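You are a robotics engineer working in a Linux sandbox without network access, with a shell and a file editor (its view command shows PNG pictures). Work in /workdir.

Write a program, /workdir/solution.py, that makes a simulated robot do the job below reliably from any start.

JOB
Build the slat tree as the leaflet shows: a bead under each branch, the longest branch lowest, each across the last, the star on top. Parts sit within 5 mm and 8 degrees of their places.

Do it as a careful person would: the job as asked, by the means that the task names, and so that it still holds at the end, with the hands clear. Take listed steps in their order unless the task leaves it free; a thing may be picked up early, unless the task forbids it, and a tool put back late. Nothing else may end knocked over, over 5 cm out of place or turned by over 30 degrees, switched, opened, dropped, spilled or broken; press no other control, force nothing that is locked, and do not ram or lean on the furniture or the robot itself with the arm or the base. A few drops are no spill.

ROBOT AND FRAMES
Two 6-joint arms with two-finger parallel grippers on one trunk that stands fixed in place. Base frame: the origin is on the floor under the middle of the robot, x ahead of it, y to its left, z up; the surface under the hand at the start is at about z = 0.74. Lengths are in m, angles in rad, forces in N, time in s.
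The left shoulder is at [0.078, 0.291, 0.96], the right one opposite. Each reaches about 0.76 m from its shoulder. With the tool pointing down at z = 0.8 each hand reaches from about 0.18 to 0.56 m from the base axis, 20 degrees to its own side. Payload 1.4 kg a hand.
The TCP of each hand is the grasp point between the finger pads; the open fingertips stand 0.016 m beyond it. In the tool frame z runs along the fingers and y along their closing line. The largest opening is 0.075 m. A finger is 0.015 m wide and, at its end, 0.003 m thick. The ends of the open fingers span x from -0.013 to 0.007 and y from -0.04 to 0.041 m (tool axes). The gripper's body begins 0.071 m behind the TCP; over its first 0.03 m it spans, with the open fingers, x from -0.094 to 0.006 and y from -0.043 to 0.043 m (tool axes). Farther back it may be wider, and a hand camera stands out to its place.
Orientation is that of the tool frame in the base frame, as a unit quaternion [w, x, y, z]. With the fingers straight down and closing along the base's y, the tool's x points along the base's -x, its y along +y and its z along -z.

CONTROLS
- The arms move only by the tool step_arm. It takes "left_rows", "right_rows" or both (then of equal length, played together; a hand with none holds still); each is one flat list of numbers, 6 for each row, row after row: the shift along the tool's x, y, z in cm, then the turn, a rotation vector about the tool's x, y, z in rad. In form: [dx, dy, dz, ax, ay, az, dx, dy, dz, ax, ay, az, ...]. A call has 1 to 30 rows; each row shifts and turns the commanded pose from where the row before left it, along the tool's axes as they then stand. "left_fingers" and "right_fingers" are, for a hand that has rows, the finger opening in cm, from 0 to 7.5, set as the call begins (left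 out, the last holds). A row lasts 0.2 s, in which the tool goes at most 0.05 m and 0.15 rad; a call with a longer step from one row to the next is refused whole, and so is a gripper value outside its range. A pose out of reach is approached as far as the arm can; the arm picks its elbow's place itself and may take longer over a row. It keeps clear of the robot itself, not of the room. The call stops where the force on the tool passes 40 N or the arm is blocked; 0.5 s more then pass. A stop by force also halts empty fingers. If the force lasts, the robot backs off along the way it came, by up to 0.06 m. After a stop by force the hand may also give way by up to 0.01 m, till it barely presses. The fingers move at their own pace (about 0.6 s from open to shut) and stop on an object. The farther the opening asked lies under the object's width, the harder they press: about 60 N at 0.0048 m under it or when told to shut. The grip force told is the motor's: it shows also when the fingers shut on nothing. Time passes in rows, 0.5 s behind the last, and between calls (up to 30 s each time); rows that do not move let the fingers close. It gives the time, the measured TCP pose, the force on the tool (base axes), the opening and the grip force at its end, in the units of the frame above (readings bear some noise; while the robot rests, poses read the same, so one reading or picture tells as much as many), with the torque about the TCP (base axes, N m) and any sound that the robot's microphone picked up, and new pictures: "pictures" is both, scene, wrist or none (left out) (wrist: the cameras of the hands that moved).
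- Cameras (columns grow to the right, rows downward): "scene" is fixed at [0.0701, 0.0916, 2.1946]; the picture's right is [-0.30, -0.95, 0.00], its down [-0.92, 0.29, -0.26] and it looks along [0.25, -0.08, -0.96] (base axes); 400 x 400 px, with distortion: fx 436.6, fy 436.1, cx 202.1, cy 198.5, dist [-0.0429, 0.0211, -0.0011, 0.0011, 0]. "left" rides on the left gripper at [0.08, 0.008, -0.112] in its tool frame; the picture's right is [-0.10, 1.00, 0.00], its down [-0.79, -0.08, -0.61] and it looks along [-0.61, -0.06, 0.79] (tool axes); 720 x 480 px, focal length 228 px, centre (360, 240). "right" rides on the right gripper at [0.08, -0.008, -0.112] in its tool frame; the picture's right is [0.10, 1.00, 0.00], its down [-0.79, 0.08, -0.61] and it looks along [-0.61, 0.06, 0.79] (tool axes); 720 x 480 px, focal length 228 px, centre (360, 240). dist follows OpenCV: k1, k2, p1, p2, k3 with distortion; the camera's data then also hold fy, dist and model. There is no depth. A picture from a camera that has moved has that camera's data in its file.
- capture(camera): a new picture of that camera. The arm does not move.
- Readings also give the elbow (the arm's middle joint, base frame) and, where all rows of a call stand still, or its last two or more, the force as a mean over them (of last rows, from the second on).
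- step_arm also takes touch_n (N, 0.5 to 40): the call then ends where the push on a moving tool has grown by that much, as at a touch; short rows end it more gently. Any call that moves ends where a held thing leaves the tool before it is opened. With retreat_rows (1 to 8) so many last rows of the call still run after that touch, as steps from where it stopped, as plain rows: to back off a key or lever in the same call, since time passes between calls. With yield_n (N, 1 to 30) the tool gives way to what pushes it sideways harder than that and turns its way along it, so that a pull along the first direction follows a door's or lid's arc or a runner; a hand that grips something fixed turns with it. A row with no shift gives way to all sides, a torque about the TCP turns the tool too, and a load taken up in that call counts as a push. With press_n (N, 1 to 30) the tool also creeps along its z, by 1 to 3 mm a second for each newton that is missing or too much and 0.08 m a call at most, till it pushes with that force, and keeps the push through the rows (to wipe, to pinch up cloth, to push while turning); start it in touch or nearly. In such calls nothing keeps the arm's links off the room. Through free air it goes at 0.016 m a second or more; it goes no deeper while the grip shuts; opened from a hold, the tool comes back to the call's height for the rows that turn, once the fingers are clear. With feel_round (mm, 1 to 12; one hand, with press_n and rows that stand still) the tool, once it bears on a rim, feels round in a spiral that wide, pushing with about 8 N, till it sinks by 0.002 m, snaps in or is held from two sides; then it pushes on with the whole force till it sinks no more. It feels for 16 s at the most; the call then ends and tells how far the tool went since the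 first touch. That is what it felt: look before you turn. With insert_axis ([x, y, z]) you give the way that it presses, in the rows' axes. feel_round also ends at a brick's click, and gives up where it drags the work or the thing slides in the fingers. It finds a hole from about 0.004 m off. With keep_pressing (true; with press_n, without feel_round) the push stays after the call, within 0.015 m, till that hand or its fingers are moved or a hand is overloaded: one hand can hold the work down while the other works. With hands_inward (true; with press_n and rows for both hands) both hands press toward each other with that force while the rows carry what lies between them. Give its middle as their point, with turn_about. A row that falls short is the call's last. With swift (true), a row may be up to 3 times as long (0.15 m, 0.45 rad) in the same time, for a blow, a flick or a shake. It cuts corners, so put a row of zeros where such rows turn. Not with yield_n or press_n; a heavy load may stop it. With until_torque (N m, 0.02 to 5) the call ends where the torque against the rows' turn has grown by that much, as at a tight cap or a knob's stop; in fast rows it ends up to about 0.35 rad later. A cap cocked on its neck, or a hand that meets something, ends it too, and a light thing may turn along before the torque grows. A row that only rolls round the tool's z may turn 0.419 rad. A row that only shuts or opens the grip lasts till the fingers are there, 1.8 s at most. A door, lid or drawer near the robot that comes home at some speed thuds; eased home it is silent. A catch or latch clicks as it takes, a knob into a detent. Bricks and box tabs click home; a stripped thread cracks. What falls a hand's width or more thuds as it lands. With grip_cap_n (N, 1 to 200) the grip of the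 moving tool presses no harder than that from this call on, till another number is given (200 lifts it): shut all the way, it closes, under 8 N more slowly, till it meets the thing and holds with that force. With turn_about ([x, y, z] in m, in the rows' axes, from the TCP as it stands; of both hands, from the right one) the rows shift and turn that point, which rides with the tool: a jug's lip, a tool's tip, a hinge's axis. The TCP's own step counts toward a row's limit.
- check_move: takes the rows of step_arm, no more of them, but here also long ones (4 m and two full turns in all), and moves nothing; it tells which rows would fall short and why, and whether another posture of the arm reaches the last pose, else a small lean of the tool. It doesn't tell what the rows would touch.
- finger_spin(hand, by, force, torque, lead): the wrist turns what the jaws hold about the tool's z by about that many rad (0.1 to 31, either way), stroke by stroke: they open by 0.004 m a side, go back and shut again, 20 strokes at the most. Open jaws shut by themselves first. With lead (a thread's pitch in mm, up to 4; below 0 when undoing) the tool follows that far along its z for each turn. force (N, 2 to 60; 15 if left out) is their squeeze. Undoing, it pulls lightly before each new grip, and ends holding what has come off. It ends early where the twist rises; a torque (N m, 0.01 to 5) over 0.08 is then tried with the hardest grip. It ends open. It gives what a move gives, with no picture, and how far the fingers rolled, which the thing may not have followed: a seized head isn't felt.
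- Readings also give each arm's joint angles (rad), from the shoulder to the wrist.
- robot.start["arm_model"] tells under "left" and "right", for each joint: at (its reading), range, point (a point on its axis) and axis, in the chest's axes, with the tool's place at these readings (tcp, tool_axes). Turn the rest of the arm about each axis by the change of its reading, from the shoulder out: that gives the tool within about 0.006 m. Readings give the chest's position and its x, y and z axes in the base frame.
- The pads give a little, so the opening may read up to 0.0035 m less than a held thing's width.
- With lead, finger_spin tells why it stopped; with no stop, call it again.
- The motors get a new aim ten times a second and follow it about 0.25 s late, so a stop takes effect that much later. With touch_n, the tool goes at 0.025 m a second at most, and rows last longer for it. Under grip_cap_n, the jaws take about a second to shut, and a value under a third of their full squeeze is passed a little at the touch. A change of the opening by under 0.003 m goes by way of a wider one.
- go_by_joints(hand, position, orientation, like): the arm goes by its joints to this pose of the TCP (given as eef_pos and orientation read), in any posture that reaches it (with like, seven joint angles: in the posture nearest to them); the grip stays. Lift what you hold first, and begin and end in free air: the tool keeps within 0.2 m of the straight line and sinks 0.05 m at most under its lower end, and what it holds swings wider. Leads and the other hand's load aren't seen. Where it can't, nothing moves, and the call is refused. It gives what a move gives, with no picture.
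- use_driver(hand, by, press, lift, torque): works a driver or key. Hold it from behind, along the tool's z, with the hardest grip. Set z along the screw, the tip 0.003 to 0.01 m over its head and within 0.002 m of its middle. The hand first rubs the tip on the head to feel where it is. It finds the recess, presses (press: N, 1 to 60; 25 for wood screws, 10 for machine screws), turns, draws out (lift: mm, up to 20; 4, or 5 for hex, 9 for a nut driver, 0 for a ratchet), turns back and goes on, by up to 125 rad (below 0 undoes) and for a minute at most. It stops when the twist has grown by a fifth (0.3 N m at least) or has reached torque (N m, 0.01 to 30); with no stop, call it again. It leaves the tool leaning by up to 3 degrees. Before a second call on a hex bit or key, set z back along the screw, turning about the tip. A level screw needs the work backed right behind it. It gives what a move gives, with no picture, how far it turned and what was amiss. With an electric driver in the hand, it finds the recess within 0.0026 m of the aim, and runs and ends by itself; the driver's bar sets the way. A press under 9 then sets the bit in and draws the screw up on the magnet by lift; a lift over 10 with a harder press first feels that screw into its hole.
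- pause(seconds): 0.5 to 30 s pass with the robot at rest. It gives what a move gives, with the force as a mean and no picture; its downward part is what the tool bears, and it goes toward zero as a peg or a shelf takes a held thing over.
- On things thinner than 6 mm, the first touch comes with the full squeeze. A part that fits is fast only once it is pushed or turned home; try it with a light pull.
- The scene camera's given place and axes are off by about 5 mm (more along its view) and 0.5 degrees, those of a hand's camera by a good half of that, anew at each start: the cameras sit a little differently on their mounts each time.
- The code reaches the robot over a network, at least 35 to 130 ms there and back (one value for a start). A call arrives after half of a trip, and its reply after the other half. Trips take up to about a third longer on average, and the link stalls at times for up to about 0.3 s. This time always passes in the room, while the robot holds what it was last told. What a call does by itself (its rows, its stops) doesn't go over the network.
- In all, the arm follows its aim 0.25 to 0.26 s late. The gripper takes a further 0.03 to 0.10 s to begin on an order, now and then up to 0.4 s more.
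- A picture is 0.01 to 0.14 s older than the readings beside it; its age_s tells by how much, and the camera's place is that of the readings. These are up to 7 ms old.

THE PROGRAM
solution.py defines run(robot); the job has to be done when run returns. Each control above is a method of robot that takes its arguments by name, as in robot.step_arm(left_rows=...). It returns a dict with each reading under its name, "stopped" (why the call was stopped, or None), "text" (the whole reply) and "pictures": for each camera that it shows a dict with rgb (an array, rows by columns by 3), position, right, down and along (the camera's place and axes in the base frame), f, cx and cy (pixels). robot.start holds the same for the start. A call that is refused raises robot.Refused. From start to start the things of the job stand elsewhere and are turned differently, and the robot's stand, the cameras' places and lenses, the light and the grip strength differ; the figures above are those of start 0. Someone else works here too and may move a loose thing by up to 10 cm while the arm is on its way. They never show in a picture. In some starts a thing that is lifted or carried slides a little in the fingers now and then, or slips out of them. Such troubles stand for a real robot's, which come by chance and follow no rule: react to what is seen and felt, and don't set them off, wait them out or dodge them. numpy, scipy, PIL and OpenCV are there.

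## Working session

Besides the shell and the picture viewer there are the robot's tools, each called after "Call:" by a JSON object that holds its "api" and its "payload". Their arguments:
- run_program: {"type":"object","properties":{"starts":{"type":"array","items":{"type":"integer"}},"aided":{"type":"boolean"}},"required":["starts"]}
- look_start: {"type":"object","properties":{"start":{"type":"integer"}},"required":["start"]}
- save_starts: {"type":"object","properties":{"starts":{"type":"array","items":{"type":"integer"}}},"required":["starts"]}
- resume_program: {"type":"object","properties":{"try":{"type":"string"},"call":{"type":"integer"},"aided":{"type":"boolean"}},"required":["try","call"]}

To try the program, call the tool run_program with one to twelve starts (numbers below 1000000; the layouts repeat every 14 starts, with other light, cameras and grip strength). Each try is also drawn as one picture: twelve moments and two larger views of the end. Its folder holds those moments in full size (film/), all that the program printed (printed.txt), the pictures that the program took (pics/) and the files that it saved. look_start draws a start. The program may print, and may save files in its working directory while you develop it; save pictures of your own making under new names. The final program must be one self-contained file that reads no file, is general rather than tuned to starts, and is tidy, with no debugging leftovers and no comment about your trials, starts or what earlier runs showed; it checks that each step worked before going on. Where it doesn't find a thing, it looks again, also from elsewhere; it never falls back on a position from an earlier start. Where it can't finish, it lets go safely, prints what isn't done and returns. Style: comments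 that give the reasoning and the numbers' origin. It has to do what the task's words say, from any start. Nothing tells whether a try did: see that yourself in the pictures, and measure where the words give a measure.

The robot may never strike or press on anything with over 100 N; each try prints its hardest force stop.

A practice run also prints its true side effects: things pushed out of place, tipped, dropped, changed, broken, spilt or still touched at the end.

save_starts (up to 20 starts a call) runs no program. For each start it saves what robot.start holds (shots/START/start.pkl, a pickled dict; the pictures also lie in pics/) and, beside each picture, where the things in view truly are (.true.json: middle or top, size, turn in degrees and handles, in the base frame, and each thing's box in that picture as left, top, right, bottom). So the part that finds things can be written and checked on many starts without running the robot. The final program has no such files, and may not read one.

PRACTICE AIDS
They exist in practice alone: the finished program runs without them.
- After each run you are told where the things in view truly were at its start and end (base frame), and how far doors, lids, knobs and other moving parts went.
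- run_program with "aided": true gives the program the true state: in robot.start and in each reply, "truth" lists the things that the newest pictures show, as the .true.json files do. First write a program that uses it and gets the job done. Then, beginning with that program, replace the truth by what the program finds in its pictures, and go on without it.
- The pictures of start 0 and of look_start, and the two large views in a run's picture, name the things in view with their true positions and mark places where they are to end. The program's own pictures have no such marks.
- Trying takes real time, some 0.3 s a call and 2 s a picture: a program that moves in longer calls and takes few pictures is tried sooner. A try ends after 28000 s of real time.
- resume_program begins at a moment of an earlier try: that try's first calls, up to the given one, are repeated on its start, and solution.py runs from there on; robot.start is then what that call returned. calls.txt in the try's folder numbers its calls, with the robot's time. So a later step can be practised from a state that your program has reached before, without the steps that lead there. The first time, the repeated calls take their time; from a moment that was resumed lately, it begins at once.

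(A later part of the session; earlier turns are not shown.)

```bash
cd /workdir; cat src/d_see.py src/e_scene.py
```

```text
# ---------------------------------------------------------------- seeing

VIEW_SPREAD = np.repeat([0.15 * DEG, 0.0006], 3)  # what the calibrated arm model leaves open
EDGE_NOISE = 0.4  # px
UNUSUAL = 0.1  # by how much better a fallen part has to fit its picture than one that lies as usual


def tint(rgb):
    """log(R/G) and log(G/B): they tell colours apart however bright the light is."""
    logs = np.log(cv2.GaussianBlur(rgb.astype(np.float32), (0, 0), 0.6) + 4)
    return logs[..., :2] - logs[..., 1:]


def likeness(kind, maps):
    """From 0 to 1, how well pixels have a kind of part's colour.

    Against the grey table the tints are: branch -0.17, 0.28; bead 0.15, 0.25;
    stand 0.22, 0.33; trunk and bark 0.19, 0.16; star 0.24, 0.85.
    """
    red, yellow = maps[..., 1], maps[..., 2]
    if kind == "branch":
        return ramp(-red, 0.03, 0.13) * ramp(yellow, 0, 0.1)
    if kind == "star":
        return ramp(yellow, 0.3, 0.6) * ramp(red, 0.03, 0.1)
    if kind == "trunk":
        return ramp(red, 0.04, 0.15) * ramp(red - 0.62 * yellow, -0.02, 0.04)
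    return ramp(red + 0.3 * yellow, 0.06, 0.18) * ramp(red - 0.36 * yellow, -0.01, 0.02)


def hull_of(pixels):
    return cv2.convexHull(np.float32(pixels))[:, 0]


def summit(curves, at):
    """The places of the curves' peaks near these indices, between the samples."""
    at = at.clip(1, curves.shape[1] - 2)
    a, b, c = (curves[np.arange(len(at)), at + k] for k in (-1, 0, 1))
    return at + np.clip(0.5 * (a - c) / np.minimum(a - 2 * b + c, -1e-6), -1, 1)


def unhidden(eye, points, pieces):
    """Which of these points lie behind none of the pieces."""
    seen = np.ones(len(points), bool)
    if len(points) and pieces:
        rays = points - eye
        rays /= np.linalg.norm(rays, axis=1)[:, None]
        middles = np.array([apply(T, solid.middle) for solid, T in pieces]) - eye
        miss = (middles ** 2).sum(1) - (middles @ rays.T).max(1).clip(0) ** 2
        for (solid, T), squared in zip(pieces, miss):
            if squared < (solid.radius + 0.003) ** 2:
                back = inv(T)
                seen &= ~solid.hides(apply(back, eye), apply(back, points), 0.0012)
    return seen


class View(Estimate):
    """A hand camera's picture. Its pose T is that of the tool when it was taken."""

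    def __init__(self, arm, picture, other):
        self.arm, self.posture = arm, arm.now
        self.f, self.centre = picture["f"], np.array([picture["cx"], picture["cy"]]) - 0.5
        rgb = picture["rgb"]
        self.size = np.array(rgb.shape[1::-1])
        self.expect(np.eye(4), VIEW_SPREAD)
        self.other_arm = other.pieces(load=False)
        tints = tint(rgb)
        if arm.white is None:  # the camera's colour cast, from the table's brighter half
            u, v = self.pixels_of(box(np.arange(0.3, 0.7, 0.01), np.arange(-0.4, 0.4, 0.01), [TABLE_Z])).T
            light = rgb[v, u].max(1)
            arm.white = np.median(tints[v, u][(light > np.percentile(light[light < 235], 30)) & (light < 235)], 0)
        self.maps = np.dstack([rgb @ np.float32([0.299, 0.587, 0.114]), tints - arm.white])

    def update(self):
        super().update()
        self.tool = self.arm.true_tool(self.posture) @ self.local
        self.camera = self.tool @ self.arm.mount
        self.eye = self.camera[:3, 3]

    @property
    def T(self):
        return self.tool

    def levers(self):
        return {self: twists(self.T) * self.spread, self.arm: self.arm_levers}

    @cached_property
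    def arm_levers(self):
        return self.arm.levers(self.posture)

    def camera_levers(self):
        seat = twists(self.camera) * ERROR_SPREAD[-1]
        return {**self.levers(), self.arm: np.hstack([self.arm_levers[:, :-6], seat])}

    def ahead(self, points):
        return (points - self.eye) @ self.camera[:3, :3]

    def project(self, points):
        Q = self.ahead(points)
        return Q[..., :2] / np.maximum(Q[..., 2:], 1e-3) * self.f + self.centre

    def frames(self, pixels, border=4):
        return ((pixels > border) & (pixels < self.size - 1 - border)).all(-1)

    def pixels_of(self, points):
        pixels = self.project(points)
        return pixels[self.frames(pixels)].round().astype(int)

    def drop(self, pixels, z):
        """Where the pixels' rays meet the level z (far away for rays that rise)."""
        rays = np.c_[(np.atleast_2d(pixels) - self.centre) / self.f, np.ones(np.size(pixels) // 2)] @ self.camera[:3, :3].T
        return self.eye + rays * (self.eye[2] - z) / np.maximum(-rays[:, 2:], 1e-3)

    def robot(self):
        slider = body_pieces(self.T @ pose(p=0.006 * UP), camera=False)[:1]  # it stands 5 mm out of the gripper's body
        return hand_pieces(self.T, self.posture.opening, camera=False) + slider + self.other_arm

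    def cover(self, pieces, grow):
        """A mask of the pixels that the pieces cover, grown by so many pixels."""
        mask = np.zeros(self.maps.shape[:2], np.uint8)
        for solid, T in pieces:
            points = apply(T, np.vstack([solid.corners, solid.dots]))
            points = points[self.ahead(points)[:, 2] > 0.005]
            if len(points):
                cv2.fillConvexPoly(mask, np.int32(hull_of(self.project(points)).round()), 1)
        return cv2.dilate(mask, np.ones((2 * grow + 1,) * 2)) > 0

    def along(self, corners, gap=2.5):
        """Points every few pixels on the corners' outline, and its outward normals in the picture."""
        depth, pixels = self.ahead(corners)[:, 2], self.project(corners)
        if depth.min() < 0.01:
            return np.zeros((0, 3)), np.zeros((0, 2))
        a = cv2.convexHull(np.float32(pixels), returnPoints=False)[:, 0]
        b = np.roll(a, -1)
        sides = pixels[b] - pixels[a]
        lengths = np.linalg.norm(sides, axis=1) + 1e-9
        ends = np.cumsum(lengths)
        spots = np.arange(gap / 2, ends[-1], max(gap, ends[-1] / 400))
        k = np.searchsorted(ends, spots)
        a, b, share = a[k], b[k], 1 - (ends[k] - spots) / lengths[k]
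        share = share * depth[a] / (share * depth[a] + (1 - share) * depth[b])
        points = corners[a] + (corners[b] - corners[a]) * share[:, None]
        inside = self.frames(self.project(points))
        return points[inside], (sides[k, ::-1] * [1, -1] / lengths[k, None])[inside]

    def edges(self, kind, pixels, normals, reach):
        """Search along the normals for a part's edge; gives the edge's pixels and where there was one.

        Colour tells which edge is the part's, but is blurred; brightness then tells its exact place.
        """
        steps = np.arange(-reach - 3, reach + 3.1, 0.5)
        lines = pixels[:, None] + normals[:, None] * steps[:, None]
        profiles = sum(cv2.remap(self.maps, np.float32(lines + normals[:, None, ::-1] * [side, -side]), None,
                                 cv2.INTER_CUBIC, borderMode=cv2.BORDER_REPLICATE) for side in (-1, 0, 1)) / 3
        steps, each = steps[6:-6], np.arange(len(pixels))
        slope = profiles[:, 7:-5, 0] - profiles[:, 5:-7, 0]
        if kind in ("dark", "light"):
            slope = slope if kind == "dark" else -slope
            best = slope.argmax(1)
            found = (slope[each, best] > 8) & (best > 0) & (best < len(steps) - 1)
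            place = summit(slope, best)
        else:
            total = np.cumsum(likeness(kind, profiles), axis=1)
            fall = (total[:, 5:-7] - total[:, :-12] - total[:, 11:-1] + total[:, 6:-6]) / 5
            rough = (fall - 0.1 * abs(steps) / reach).argmax(1)
            found, slope = fall[each, rough] > 0.35, abs(slope)
            # Before a thing of its own colour, a step of a sixth in brightness has to do; grain stays under that.
            alike = (total[:, 5:-7] - total[:, :-12] > 3) & (total[:, 11:-1] - total[:, 6:-6] > 3)
            contrast = alike * slope / (profiles[:, 6:-6, 0] + 20) * (1 - 0.3 * abs(steps) / reach)
            rough, found = np.where(found, rough, contrast.argmax(1)), found | (contrast.max(1) > 0.08)
            best = (slope * np.exp(-0.5 * ((steps - steps[rough, None]) / 1.3) ** 2)).argmax(1)
            place = np.where(slope[each, best] > 5, summit(slope, best), summit(fall, rough))
        return pixels + normals * (steps[0] + 0.5 * place)[:, None], found


class Marks:
    """Points of a thing (its own axes) and the pixels where a view shows them.

    Only the miss along each normal counts. Neighbours on an outline err alike, so
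    many of them weigh little more than a few.
    """

    def __init__(self, view, thing, points, pixels, normals, noise, sought=np.zeros((0, 3)), circular=False, kind=None):
        self.view, self.thing, self.points, self.pixels, self.normals = view, thing, points, pixels, normals
        self.noise, self.sought, self.circular, self.kind = noise, sought, circular, kind
        self.weight = (1 + len(points) / 10) ** -0.7 / noise ** 2

    def misses(self):
        return ((self.view.project(apply(self.thing.T, self.points)) - self.pixels) * self.normals).sum(1)

    def hits(self):
        return np.exp(-0.5 * self.misses() ** 2)

    def equations(self):
        """Normal equations for a small motion of the thing against the camera; far misses weigh little."""
        view, misses, T = self.view, self.misses(), self.thing.T
        points = apply(T, self.points)
        Q = view.ahead(points)
        pull = np.c_[self.normals, -(self.normals * Q[:, :2]).sum(1) / Q[:, 2]] * view.f / Q[:, 2:]
        pull = pull @ view.camera[:3, :3].T
        J = np.c_[np.cross(points, pull), pull, misses]
        if self.circular:  # a circle tells nothing about a turn round its axis
            J[:, :3] -= np.outer(J[:, :6] @ twists(T)[:, 2], T[:3, 2])
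        weights = self.weight / (1 + (misses / (2 * self.noise)) ** 2)
        common = weights @ J  # blur moves all of an outline in or out: that much tells nothing
        both = (J.T * weights) @ J - np.outer(common, common) / (weights.sum() + EDGE_NOISE ** -2)
        return both[:6, :6], both[:6, 6]


def agreement(marks, thing, beyond=0.0):
    """The share of a thing's visible outline that the pictures bear out, and that outline's size.

    With beyond, only what lies farther than that from its middle counts.
    """
    mine = [m for m in marks if m.thing is thing]
    sought = sum((np.linalg.norm(m.sought, axis=1) > beyond).sum() for m in mine)
    return sum(m.hits() @ (np.linalg.norm(m.points, axis=1) > beyond) for m in mine) / max(sought, 1), sought


def borne_out(marks, part):
    """Whether a part is where it should be: then it shows 0.5 to 0.9 of its outline, else under 0.2.

    A slat that has moved along itself still shows its sides, so the outermost bits in view must show too.
    """
    # A branch's end is its point; the blunt trunk's is its last 2 mm.
    end, needed, few = (0.002, 0.4, 3) if part.shape is TRUNK else (BRANCH_POINT, 0.25, 6)
    farthest = max((norm(point) for m in marks if m.thing is part for point in m.sought), default=0)
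    ends, size = agreement(marks, part, farthest - end)
    return agreement(marks, part)[0] > 0.3 and (ends > needed or size < few)


def fit(marks, free, rounds=3):
    """Gauss-Newton: change the free estimates (arms before views) till the marks agree."""
    ends = np.cumsum([len(e.x) for e in free])
    columns = {e: np.arange(end - len(e.x), end) for e, end in zip(free, ends)}
    for _ in range(rounds):
        H, g = np.eye(ends[-1]), np.concatenate([e.x for e in free])
        for m in marks:
            levers = m.thing.levers()
            for e, lever in m.view.camera_levers().items():
                levers[e] = levers.get(e, 0) - lever
            used = [e for e in levers if e in columns]
            if used and len(m.points):
                A, b = m.equations()
                L, at = np.hstack([levers[e] for e in used]), np.concatenate([columns[e] for e in used])
                H[np.ix_(at, at)] += L.T @ A @ L
                g[at] += L.T @ b
        step = np.linalg.solve(H, g)
        for e in free:
            e.x = e.x - step[columns[e]]
            e.update()


def trace(view, part, scene, reach):
    """Marks on a part's outline and rims, sought within so many pixels of where it should be."""
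    T, shape = part.T, part.shape
    if not view.frames(view.project(apply(T, shape.dots))).any():
        return []
    eye = apply(inv(T), view.eye)
    hiders = view.robot() + [piece for p in scene if p is not part for piece in p.pieces()]
    lines = [(solid.corners, shape.kind) for solid in shape.solids]
    flattened = view.f * (abs(eye[2]) - shape.height / 2) / (eye @ eye)  # px for 1 m on its top face
    lines += [(rim * [1, 1, np.sign(eye[2])], kind) for rim, kind in shape.rims if np.ptp(rim[:, 0]) * flattened > 3.5]
    marks = []
    for corners, kind in lines:
        points, normals = view.along(apply(T, corners))
        seen, own = unhidden(view.eye, points, hiders), apply(inv(T), points)
        for solid in shape.solids:
            if kind == shape.kind and solid.corners is not corners:
                seen &= ~solid.hides(eye, 2 * own - eye, 0.0002)
        if seen.any():
            pixels, found = view.edges(kind, view.project(points[seen]), normals[seen],
                                       reach if kind == shape.kind else min(reach, 3))
            rough = 0.001 * view.f / norm(eye) * (shape is STAND and kind != "dark")  # the bark is uneven
            marks.append(Marks(view, part, own[seen][found], pixels[found], normals[seen][found],
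                               max(EDGE_NOISE, reach / 5, rough), own[seen], len(corners) >= 16, kind))
    return marks


def trace_fingers(view, reach):
    """Marks on the black fingers' outline: they tell how the camera sits on the hand."""
    spans = ((0.1, 0.85, 10), (0.2, 0.9, 8), (0.4, 0.6, 3), (0.3, 0.7, 3), (0.1, 1, 14))
    line = FINGER_LINE + [0, view.posture.opening / 2, 0]
    points, ways = (np.array(column) for column in zip(
        *((a + (b - a) * share, b - a) for a, b, span in zip(line, line[1:], spans) for share in np.linspace(*span))))
    points, ways = np.vstack([points, points * [1, -1, 1]]), np.vstack([ways, ways * [-1, 1, -1]])
    pixels = view.project(apply(view.T, points))
    normals = (view.project(apply(view.T, points + ways / 100)) - pixels)[:, ::-1] * [-1, 1]
    normals /= np.linalg.norm(normals, axis=1)[:, None]
    pixels, found = view.edges("dark", pixels, normals, reach)
    return Marks(view, view, points[found], pixels[found], normals[found], max(EDGE_NOISE, reach / 5))


def match(views, parts, scene, free, reaches):
    """Trace the parts and fit, seeking more narrowly each time; gives the last marks."""
    for reach in reaches:
        marks = [m for view in views for part in parts for m in trace(view, part, scene, reach)]
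        fit(marks, free, 2)
    return marks


def lying(shape, rest, yaw, xy, floor):
    """The pose of a part that lies in one of its ways, its length along yaw."""
    turn, height = shape.rests[rest]
    return pose(rot_z(yaw) @ turn, [*xy, floor + height])


def guesses(view, outline, shapes, fallen):
    """For a blob's outline: the shapes and poses that could show so, each with its overlap."""
    floor = TABLE_Z + TRAY_FLOOR / 2
    xy, (length, width), angle = cv2.minAreaRect(np.float32(view.drop(outline, floor + 0.007)[:, :2]))
    yaw, area = (angle + 90 * (width > length)) * DEG, cv2.contourArea(outline)
    if norm(xy - view.eye[:2]) > min(0.55, 3.5 * (view.eye[2] - floor)):
        return
    for shape in shapes:
        for rest in range(len(shape.rests) if fallen else 1):
            turns = 12 if shape is STAR or (shape is BEAD and rest) else 1
            for turn in np.arange(turns) * math.pi * (1 + rest) / turns:
                T = lying(shape, rest, yaw + turn, xy, floor)
                for _ in range(2):
                    model = hull_of(view.project(apply(T, shape.corners)))
                    if not 0.4 < cv2.contourArea(model) / area < 2.5:
                        break
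                    spots = [view.drop(o, T[2, 3]) for o in (outline, model)]
                    T = shifted(T, np.subtract(*((s.min(0) + s.max(0)) / 2 for s in spots)))
                else:
                    model = hull_of(view.project(apply(T, shape.corners)))
                    common = cv2.intersectConvexConvex(outline, model)[0]
                    yield common / (area + cv2.contourArea(model) - common), rest, Part(shape, T)


def sightings(view, shapes, known=(), fallen=False):
    """Parts of these shapes that lie in plain view, other than the known ones, with their scores."""
    blind = view.cover(view.robot(), 2)
    taken = view.cover([piece for p in known for piece in p.pieces()], 2)
    seen = []
    for kind in sorted({shape.kind for shape in shapes}):
        mask = np.uint8((likeness(kind, view.maps) > 0.5) & (view.maps[..., 0] > 12) & ~taken)
        mask = cv2.morphologyEx(mask, cv2.MORPH_OPEN, cv2.getStructuringElement(cv2.MORPH_CROSS, (3, 3)))
        for contour in cv2.findContours(mask, cv2.RETR_EXTERNAL, cv2.CHAIN_APPROX_NONE)[0]:
            contour = contour[:, 0]
            if cv2.contourArea(contour) < 25 or not view.frames(contour, 1).all() or blind[tuple(contour.T[::-1])].any():
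                continue
            outline = hull_of(np.vstack([contour + d for d in ((0.5, 0), (-0.5, 0), (0, 0.5), (0, -0.5))]))
            options = guesses(view, outline, {shape for shape in shapes if shape.kind == kind}, fallen)
            scored = []
            for overlap, rest, part in sorted(options, key=lambda option: UNUSUAL * option[1] - option[0])[:4]:
                if overlap > 0.55:
                    marks = match([view], [part], known, [part.loosen(0.005, 0.15, 0.004, 0.05)], (4, 3, 2))
                    scored.append((agreement(marks, part)[0] - UNUSUAL * rest, part))
            seen += sorted((s for s in scored if s[0] > 0.55), key=lambda s: -s[0])[:1]
    return seen


# ---------------------------------------------------------------- the table

def wall(a, b, thickness, height):
    return Solid(*(box((x - thickness / 2, x + thickness / 2), (y - thickness / 2, y + thickness / 2), (0, height))
                   for x, y, _ in (a, b)))


def ring(corners):
    return list(zip(corners, np.roll(corners, -1, axis=0)))


def dotted(corners, count):
    return np.vstack([np.linspace(a, b, count, endpoint=False) for a, b in ring(corners)]).round(5)


def tray_corners(grow, z):
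    return np.c_[np.add(TRAY_HALF, grow) * [[1, 1], [-1, 1], [-1, -1], [1, -1]], [z] * 4]


# A tray's rim is 4 mm thick, and its place is known to 1 mm. It shows edges from its inner
# foot to its outer top; 5 mm beyond these, the tray's floor and the table are plain.
TRAY = Shape("tray", [wall(a, b, 0.006, TRAY_RIM) for a, b in ring(tray_corners(0, 0))])
TRAY_EDGES, TRAY_PLAIN = (np.vstack([dotted(tray_corners(*line), 12) for line in lines])
                          for lines in (((-0.0055, 0.004), (0.001, 0.014)), ((-0.0105, 0.004), (0.006, 0.016))))
# The leaflet's board is 0.42 m wide and 0.265 m high and leans back on an easel.
BOARD_CORNERS = np.array([[0, 0.21, 0], [0.153, 0.21, 0.265], [0.153, -0.21, 0.265], [0, -0.21, 0]])
BOARD = Shape("leaflet", [Solid(BOARD_CORNERS, BOARD_CORNERS * [0, 1, 0] + [0.193, 0, 0])])
CELL = 0.003  # of the plan views
PLAN = np.dstack(np.meshgrid(np.arange(0.05, 1.05, CELL), np.arange(-0.8, 0.8, CELL)))


class EdgeMap:
    """Finds the grey fixtures: only where their edges truly are do all pictures have edges."""

    def __init__(self, views):
        self.edges = {}
        for view in views:
            light = np.log(cv2.GaussianBlur(view.maps[..., 0], (0, 0), 1.0) + 10)
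            self.edges[view] = np.where(view.cover(view.robot(), 3), np.nan, ramp(np.hypot(*np.gradient(light)), 0.015, 0.08))

    def at(self, points):
        """The pictures' mean edge strength at a table of points; nearer views count more."""
        total, weights = 0, 3.0
        for view, edges in self.edges.items():
            values = cv2.remap(edges, np.float32(view.project(points)), None, cv2.INTER_LINEAR, borderValue=math.nan)
            weight = np.isfinite(values) / (((points - view.eye) ** 2).sum(2) + 0.05)
            total, weights = total + weight * np.nan_to_num(values), weights + weight
        return np.float32(total / weights)

    def sharpen(self, tray):
        """A tray's best pose within 9 mm and 1.5 degrees of this one."""
        poses = [tray @ pose(rot_z(turn * DEG / 2), [x / 1000, y / 1000, 0])
                 for x, y, turn in product(range(-9, 10), range(-9, 10), range(-3, 4))]
        edges, plain = (self.at(np.array([apply(T, points) for T in poses])) for points in (TRAY_EDGES, TRAY_PLAIN))
        return poses[(edges - plain).mean(1).argmax()]

    def find(self, points, yaws, count):
        """The best poses on the table for points on a thing's edges."""
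        pad, (rows, columns) = 100, PLAN.shape[:2]
        levels = {z: np.pad(self.at(np.insert(PLAN, 2, TABLE_Z + z, axis=2)), pad) for z in set(points[:, 2])}
        best, best_yaw = np.zeros((rows, columns)), np.zeros((rows, columns))
        for yaw in yaws:
            cells = pad + np.round(points @ rot_z(yaw).T / CELL).astype(int)
            score = sum(levels[z][j:j + rows, i:i + columns] for (i, j, _), z in zip(cells, points[:, 2])) / len(points)
            best_yaw[score > best] = yaw
            best = np.maximum(best, score)
        found = []
        while len(found) < count and best.max() > 0.3:
            at = np.unravel_index(best.argmax(), best.shape)
            found.append(pose(rot_z(best_yaw[at]), [*PLAN[at], TABLE_Z]))
            best[np.linalg.norm(PLAN - PLAN[at], axis=2) < 0.26] = 0
        return found


def footprint(things):
    return hull_of(np.vstack([apply(thing.T, thing.shape.corners)[:, :2] for thing in things]))


def seek_tree(views, tree):
    """The stand's pose, within 12 cm and 20 degrees of the last, that puts the tree's parts on their colours."""
    def scores(turn):
        move, total = stand @ pose(rot_z(turn)) @ inv(stand), 0
        for view, part in product(views, tree):
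            dots = part.shape.dots
            points = apply(move @ part.T, 0.85 * dots[::1 + len(dots) // 40]) + shifts[:, None]
            colours = cv2.remap(view.maps, np.float32(view.project(points)), None, cv2.INTER_LINEAR)
            total = total + likeness(part.shape.kind, colours).mean(1)
        return total

    stand, turns = tree[0].T, np.arange(-20, 21, 10) * DEG
    shifts = box(np.arange(-0.12, 0.12, 0.003), np.arange(-0.12, 0.12, 0.003), [0])
    table = np.array([scores(turn) - 0.1 * abs(turn) for turn in turns])
    turn, shift = np.unravel_index(table.argmax(), table.shape)
    return shifted(stand @ pose(rot_z(turns[turn])), shifts[shift])


class Scene:
    """What is known of the things on the table."""

    def __init__(self):
        self.parts, self.trays, self.fixtures, self.area = [], [], [], None
        self.lost_at = []  # places where parts went out of sight

    @property
    def things(self):
        return self.parts + self.fixtures

    def all(self, shape):
        return [part for part in self.parts if part.shape is shape]

    def missing(self):
        return [shape for shape in dict.fromkeys(KIT) if len(self.all(shape)) < KIT.count(shape)]

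    def chart(self, views, arms):
        """Find the things and both arms' errors together, from views in many postures."""
        for reach in (10, 5, 3, 2):
            fingers = [trace_fingers(view, reach) for view in views[:6]]
            fit(fingers, arms + views)
        # At first, two views may show a thing 10 cm apart. So the things that can't be mixed
        # up come first, and the beads last, when the arms are nearly calibrated.
        self.gather(views, arms, fingers, [STAND, TRUNK, STAR], 0.15)
        self.gather(views, arms, fingers, [STAND, TRUNK, STAR] + BRANCHES, 0.06)
        for part in self.gather(views, arms, fingers, KIT, 0.02):
            self.admit(part, views)
        for reach in (3, 2):
            self.refine(views, arms, fingers, reach, 0.003)
        edges = EdgeMap(views)
        self.trays = edges.find(TRAY_EDGES, np.arange(-90, 90) * DEG, 2)
        self.refine(views, arms, fingers, 2, 0.0004)
        self.trays = [edges.sharpen(T) for T in self.trays]
        self.fixtures = [Part(TRAY, T) for T in self.trays]
        self.fixtures += [Part(BOARD, T) for T in edges.find(dotted(BOARD_CORNERS, 6), np.arange(-60, 61) * DEG, 1)]
        # A bead that lies over 0.2 m beyond all else is some other round thing on another table.
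        self.area = footprint(thing for thing in self.things if thing.shape is not BEAD)
        self.parts = [part for part in self.parts if self.on_table(part.xy, -0.2)]
        self.area = footprint(self.things)
        self.fixtures.append(Part(CHEST, np.eye(4)))

    def gather(self, views, arms, fingers, shapes, gate):
        """Take sightings within a gate for one part, and fit the arms to that; gives the best borne out parts first."""
        spots = {}
        for score, new, view in sorted(((*seen, view) for view in views for seen in sightings(view, shapes)),
                                       key=lambda sighting: -sighting[0]):
            pixel = view.project(new.T[:3, 3])
            near = [p for p in spots if p.shape is new.shape and norm(p.xy - new.xy) < gate]
            part = min(near, key=lambda p: norm(p.xy - new.xy)) if near else self.lay(new).loosen(0.1, 0, 0.003)
            spots.setdefault(part, []).append((score, view, np.array([pixel, pixel])))
        for noise in (15, 6, 2.5, 1):
            marks = [(score, Marks(view, part, np.zeros((2, 3)), pixels, np.eye(2), noise))
                     for part, seen in spots.items() for score, view, pixels in seen]
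            fit(fingers + [m for _, m in marks], arms + views + list(spots))
        return sorted(spots, key=lambda part: -sum((score - 0.5) * m.hits().sum() for score, m in marks if m.thing is part))

    def best_turn(self, part, views):
        """Fit a loose part, stand and star from several turns; gives how well its outline and its hole agree."""
        results, T = [], part.T
        for turn in np.arange(0, part.shape.period - 0.01, 22.5 * DEG) if part.shape in (STAND, STAR) else [0]:
            part.expect(pose(rot_z(turn) @ T[:3, :3], T[:3, 3])).loosen(0.005, 0.3, 0.003)
            marks = match(views, [part], self.things, [part], (4, 3, 2, 2))
            score = agreement(marks, part)[0] * borne_out(marks, part)
            hole, size = agreement([m for m in marks if m.kind == "dark"], part)
            edge_on = not size and abs(T[2, 2]) < 0.9  # then a tipped bead's flat sides have to do
            results.append((score, score - 0.2 if edge_on else hole, part.T))
        score, hole, T = max(results, key=lambda result: result[0] + result[1])
        part.expect(T)
        return score, hole

    def admit(self, part, views):
        """Add a part if the kit lacks it and the views bear it out."""
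        if part.shape in self.missing() and all(norm(p.T[:3, 3] - part.T[:3, 3]) > 0.02 for p in self.parts):
            score, hole = self.best_turn(part, views)
            if score > 0.5 and (hole > 0.5 or part.shape is not BEAD):  # a ball is no bead
                self.parts.append(part)

    def notice(self, view, tree):
        """Forget loose parts that are plainly gone from a view, and add missing ones that it shows."""
        for part in [p for p in self.parts if p not in tree and not p.parent and norm(p.T[:3, 3] - view.eye) < 0.4]:
            score, size = agreement(trace(view, part, self.things, 3), part)
            if score < 0.08 and size > 15:
                LOG('GONE', part.shape.name, part.xy, score, size)
                self.parts.remove(part)
        for score, part in sorted(sightings(view, self.missing(), self.parts, True), key=lambda sighting: -sighting[0]):
            if self.on_table(part.xy, -0.15):
                self.admit(self.lay(part), [view])
                LOG('sighted', part.shape.name, score, part in self.parts, part.T[:3, 3] * 1e3, yaw_of(part.T) / DEG, part.T[2, :3])

    def refine(self, views, arms, fingers, reach, rise):
        marks = [m for view in views for part in self.parts for m in trace(view, part, self.things, reach)]
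        fit(fingers + marks, arms + views + [self.lay(part).loosen(0.02, 0.3, rise) for part in self.parts], 4)

    def on_table(self, xy, margin=0.02):
        """Between the things that lay there at first, there surely is table."""
        return cv2.pointPolygonTest(self.area, tuple(map(float, xy)), True) > margin

    def floor(self, xy, shape):
        """The height of what a part of this shape lies on at this place."""
        for stand in self.all(STAND):
            if shape is not STAND and norm(xy - stand.xy) < STAND_RADIUS:
                return stand.T[2, 3] + STAND_HEIGHT / 2
        if not self.trays:
            return TABLE_Z + TRAY_FLOOR / 2
        on_tray = any((abs(apply(inv(tray), np.r_[xy, 0])[:2]) < TRAY_HALF).all() for tray in self.trays)
        return TABLE_Z + TRAY_FLOOR * on_tray

    def lay(self, part):
        """Put a part's pose level on the floor, in the way of lying that is nearest to it."""
        R = part.T[:3, :3]
        rest = min(range(len(part.shape.rests)), key=lambda k: abs(abs(R[2, 2]) - abs(part.shape.rests[k][0][2, 2])))
        yaw = yaw_of(R @ part.shape.rests[rest][0].T)
        return part.expect(lying(part.shape, rest, yaw, part.xy, self.floor(part.xy, part.shape)))
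```

```bash
cd /workdir; cat src/a_geom.py src/b_parts.py
```

```text
import heapq
import math
from collections import namedtuple
from contextlib import suppress
from functools import cached_property
from itertools import islice, product, takewhile

import cv2
import numpy as np
from scipy.spatial import ConvexHull
from scipy.spatial.distance import cdist
from scipy.spatial.transform import Rotation

# ---------------------------------------------------------------- geometry

DEG = math.pi / 180
UP = np.array([0.0, 0.0, 1.0])


def rot_x(a):
    c, s = math.cos(a), math.sin(a)
    return np.array([[1, 0, 0], [0, c, -s], [0, s, c]])


def rot_y(a):
    c, s = math.cos(a), math.sin(a)
    return np.array([[c, 0, s], [0, 1, 0], [-s, 0, c]])


def rot_z(a):
    c, s = math.cos(a), math.sin(a)
    return np.array([[c, -s, 0], [s, c, 0], [0, 0, 1]])


def rot(vector):
    return cv2.Rodrigues(np.array(vector, float))[0]


def rotvec(R):
    return Rotation.from_matrix(R).as_rotvec()


def pose(R=np.eye(3), p=(0, 0, 0)):
    T = np.eye(4)
    T[:3, :3], T[:3, 3] = R, p
    return T


def inv(T):
    return pose(T[:3, :3].T, -T[:3, :3].T @ T[:3, 3])


def apply(T, points):
    return points @ T[:3, :3].T + T[:3, 3]


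def shifted(T, by):
    return pose(T[:3, :3], T[:3, 3] + by)


def nudge(x):
    """The pose for six numbers: a rotation vector, then a shift."""
    return pose(rot(x[:3]), x[3:])


def twists(T):
    """Turns about a pose's axes and shifts along them, as turns and shifts about the base's origin."""
    R, (x, y, z) = T[:3, :3], T[:3, 3]
    out = np.zeros((6, 6))
    out[:3, :3] = out[3:, 3:] = R
    out[3:, :3] = np.array([[0, -z, y], [z, 0, -x], [-y, x, 0]]) @ R
    return out


def between(A, B, step):
    """Poses on the straight way from A (left out) to B; 1 rad counts as 0.3 m."""
    turn, shift = rotvec(A[:3, :3].T @ B[:3, :3]), B[:3, 3] - A[:3, 3]
    n = max(1, math.ceil(max(norm(shift), 0.3 * norm(turn)) / step))
    return [pose(A[:3, :3] @ rot(turn * i / n), A[:3, 3] + shift * i / n) for i in range(1, n + 1)]


def norm(v):
    return float(np.linalg.norm(v))


def yaw_of(T):
    return math.atan2(T[1, 0], T[0, 0])


def ramp(x, low, high):
    return np.clip((x - low) / (high - low), 0, 1)


def hand_axes(yaw, lean):
    """Tool axes with a level closing line; the fingers point down and, by lean, toward yaw."""
    return rot_z(yaw) @ rot_y(math.pi - lean)


def box(xs, ys, zs):
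    return np.array(list(product(xs, ys, zs)), float)


def circle(radius, z, n=24):
    a = np.arange(n) * 2 * math.pi / n
    return np.c_[radius * np.cos(a), radius * np.sin(a), np.full(n, z)]


class Solid:
    """A convex piece. It gives outlines, hides things from a camera and tells clearances."""

    def __init__(self, *corners):
        self.corners = np.vstack(corners)
        hull = ConvexHull(self.corners)
        planes = np.unique(hull.equations.round(6), axis=0)
        self.normals, self.offsets = planes[:, :3], planes[:, 3]
        self.middle = self.corners.mean(0)
        self.radius = np.linalg.norm(self.corners - self.middle, axis=1).max()
        gap = 0.005 if np.ptp(self.corners, axis=0).min() < 0.04 else 0.02
        edges = {tuple(sorted((s[i], s[i - 1]))) for s in hull.simplices for i in range(3)}
        dots = np.vstack([np.linspace(a, b, 2 + int(norm(a - b) / gap))
                          for a, b in self.corners[sorted(edges)]])
        self.dots = dots[np.unique((dots / gap).round(), axis=0, return_index=True)[1]]

    def clearance(self, points):
        """Least distance of the points from the solid (never too large; 0.05 m at most)."""
        near = points[((points - self.middle) ** 2).sum(1) < (self.radius + 0.05) ** 2]
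        return (near @ self.normals.T + self.offsets).max(1).min(initial=0.05)

    def hides(self, eye, points, grow):
        """Which points the solid, grown by a margin, hides from the eye."""
        height = self.normals @ eye + self.offsets - grow
        slope = (points - eye) @ self.normals.T + 1e-12
        cross = -height / slope
        enter = np.where(slope < 0, cross, 0).max(1).clip(0)
        return enter < np.where(slope > 0, cross, 1).min(1).clip(max=1)


# ---------------------------------------------------------------- the kit
# All sizes are the kit's own, in m, measured in close pictures of its parts.

TABLE_Z = 0.74
TRAY_HALF, TRAY_FLOOR, TRAY_RIM = (0.153, 0.133), 0.004, 0.014
STAND_RADIUS, STAND_HEIGHT, STAND_DEPTH = 0.0625, 0.036, 0.028
TRUNK_LENGTH, TRUNK_WIDTH = 0.237, 0.010
BEAD_WIDTH, BEAD_HEIGHT = 0.027, 0.016
BRANCH_WIDTH, BRANCH_HEIGHT, BRANCH_POINT = 0.024, 0.012, 0.011
BRANCH_LENGTHS = (0.180, 0.158, 0.136, 0.114, 0.092, 0.070, 0.048)
STAR_HEIGHT, STAR_WIDTH = 0.062, 0.014


class Shape:
    """A part's form about its middle, z up as in the finished tree.

    rims: level rings on its top, as (corners, colour inside). rests: the ways in
    which it can lie, as (turn, height of the middle), the usual one first.
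    period: the turn about z after which it looks the same.
    """

    def __init__(self, kind, solids, width=0.0, height=0.0, rests=(), period=0.0, rims=(), length=0.0):
        self.kind, self.solids, self.width, self.height = kind, solids, width, height
        self.rests, self.period, self.rims, self.length = rests, period, rims, length
        self.corners = np.vstack([s.corners for s in solids])
        self.dots = np.vstack([s.dots for s in solids])
        self.name = f"{length * 1000:.0f} mm branch" if kind == "branch" else kind

    def pieces(self, T):
        return [(solid, T) for solid in self.solids]

    @cached_property
    def core(self):
        """The shape less 3 mm all round: free even where the part is measured to lie against something."""
        return Shape(self.kind, [Solid(self.corners * (1 - 0.003 / abs(self.corners).max(0)))])


def square(side, z):
    return box((-side / 2, side / 2), (-side / 2, side / 2), [z])


def branch_shape(length):
    x, y, z = length / 2, BRANCH_WIDTH / 2, BRANCH_HEIGHT / 2
    slat = Solid(box((-x, x), [0], (-z, z)), box((BRANCH_POINT - x, x - BRANCH_POINT), (-y, y), (-z, z)))
    return Shape("branch", [slat], BRANCH_WIDTH, BRANCH_HEIGHT, [(np.eye(3), z), (rot_x(90 * DEG), y)],
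                 math.pi, [(square(0.0105, z), "dark")], length)


def star_solids():
    """Five points (radii 29 and 14 mm, 33 mm up) on a round socket (24 mm wide, 18 mm high)."""
    foot = -STAR_HEIGHT / 2
    kite = np.array([[r * math.sin(a), y, r * math.cos(a)] for y in (-STAR_WIDTH / 2, STAR_WIDTH / 2)
                     for r, a in ((0.029, 0), (0.014, 36 * DEG), (0.014, -36 * DEG), (0, 0))])
    points = [Solid(kite @ rot_y(72 * DEG * k) + (foot + 0.033) * UP) for k in range(5)]
    return points + [Solid(circle(0.012, foot), circle(0.012, foot + 0.018))]


STAND = Shape("stand", [Solid(*(circle(STAND_RADIUS, z * STAND_HEIGHT) for z in (-0.5, 0.5)))],
              2 * STAND_RADIUS, STAND_HEIGHT, [(np.eye(3), STAND_HEIGHT / 2)], math.pi / 2,
              [(circle(0.0603, STAND_HEIGHT / 2, 48), "light"), (square(0.0105, STAND_HEIGHT / 2 - 0.001), "dark")])
# Both ends of the trunk taper to half its width over their last 4 mm.
TRUNK = Shape("trunk", [Solid(*(square(side * TRUNK_WIDTH, end * (TRUNK_LENGTH / 2 - back))
                                for end in (-1, 1) for side, back in ((0.5, 0), (1, 0.004))))],
              TRUNK_WIDTH, TRUNK_LENGTH, [(rot_y(90 * DEG), TRUNK_WIDTH / 2)], math.pi / 2)
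BEAD = Shape("bead", [Solid(*(circle(math.sqrt(BEAD_WIDTH ** 2 / 4 - z * z), z)
                              for z in np.linspace(-0.5, 0.5, 7) * BEAD_HEIGHT))],
             BEAD_WIDTH, BEAD_HEIGHT, [(np.eye(3), BEAD_HEIGHT / 2), (rot_x(65 * DEG), 0.012)],
             0.0, [(circle(0.0075, BEAD_HEIGHT / 2), "dark")])
BRANCHES = [branch_shape(length) for length in BRANCH_LENGTHS]
STAR = Shape("star", star_solids(), STAR_WIDTH, STAR_HEIGHT,
             [(np.eye(3), STAR_HEIGHT / 2), (rot_x(96.5 * DEG), 0.0105)], math.pi)
# The leaflet's order: stand, trunk, then a bead and a branch seven times, then the star.
STACK = [shape for branch in BRANCHES for shape in (BEAD, branch)] + [STAR]
KIT = [STAND, TRUNK] + STACK


class Estimate:
    """A pose that a fit may change: a first guess, and how far off it may be (rad, m, own axes).

    With a parent (the hand that holds a part, the trunk that bears it) it rides on that.
    """

    parent = None

    def expect(self, local, spread=np.zeros(6)):
        self.guess, self.spread, self.x = local, np.array(spread, float), np.zeros(6)
        self.update()
        return self

    def update(self):
        self.local = self.guess @ nudge(self.x * self.spread)

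    @property
    def T(self):
        return self.parent.T @ self.local if self.parent else self.local

    def levers(self):
        """For each estimate that it depends on, how that one's numbers move it."""
        return {self: twists(self.T) * self.spread, **(self.parent.levers() if self.parent else {})}


class Part(Estimate):
    def __init__(self, shape, local, parent=None):
        self.shape, self.parent = shape, parent
        self.lay_at = []  # the poses from which it was taken
        self.expect(local)

    def loosen(self, shift, turn, rise=0.0, tilt=0.0):
        """Let a fit move it: level shift, turn about the vertical, rise and tilt."""
        vertical = np.arange(3) == abs(self.T[2, :3]).argmax()
        return self.allow(self.local, np.where(vertical, turn, tilt), np.where(vertical, rise, shift))

    def pinch(self, local, shift, turn):
        """Let a fit slide and turn it between the pads; across them it is held to 0.5 mm and a degree."""
        across = abs(local[1, :3]) > 0.9
        return self.allow(local, np.where(across, turn, 0.015), np.where(across, 0.0005, shift))

    def allow(self, local, turns, shifts):
        return self.expect(local, np.r_[turns * [1, 1, self.shape.period > 0], shifts])

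    @property
    def xy(self):
        return self.T[:2, 3]

    def pieces(self):
        return self.shape.pieces(self.T)
```

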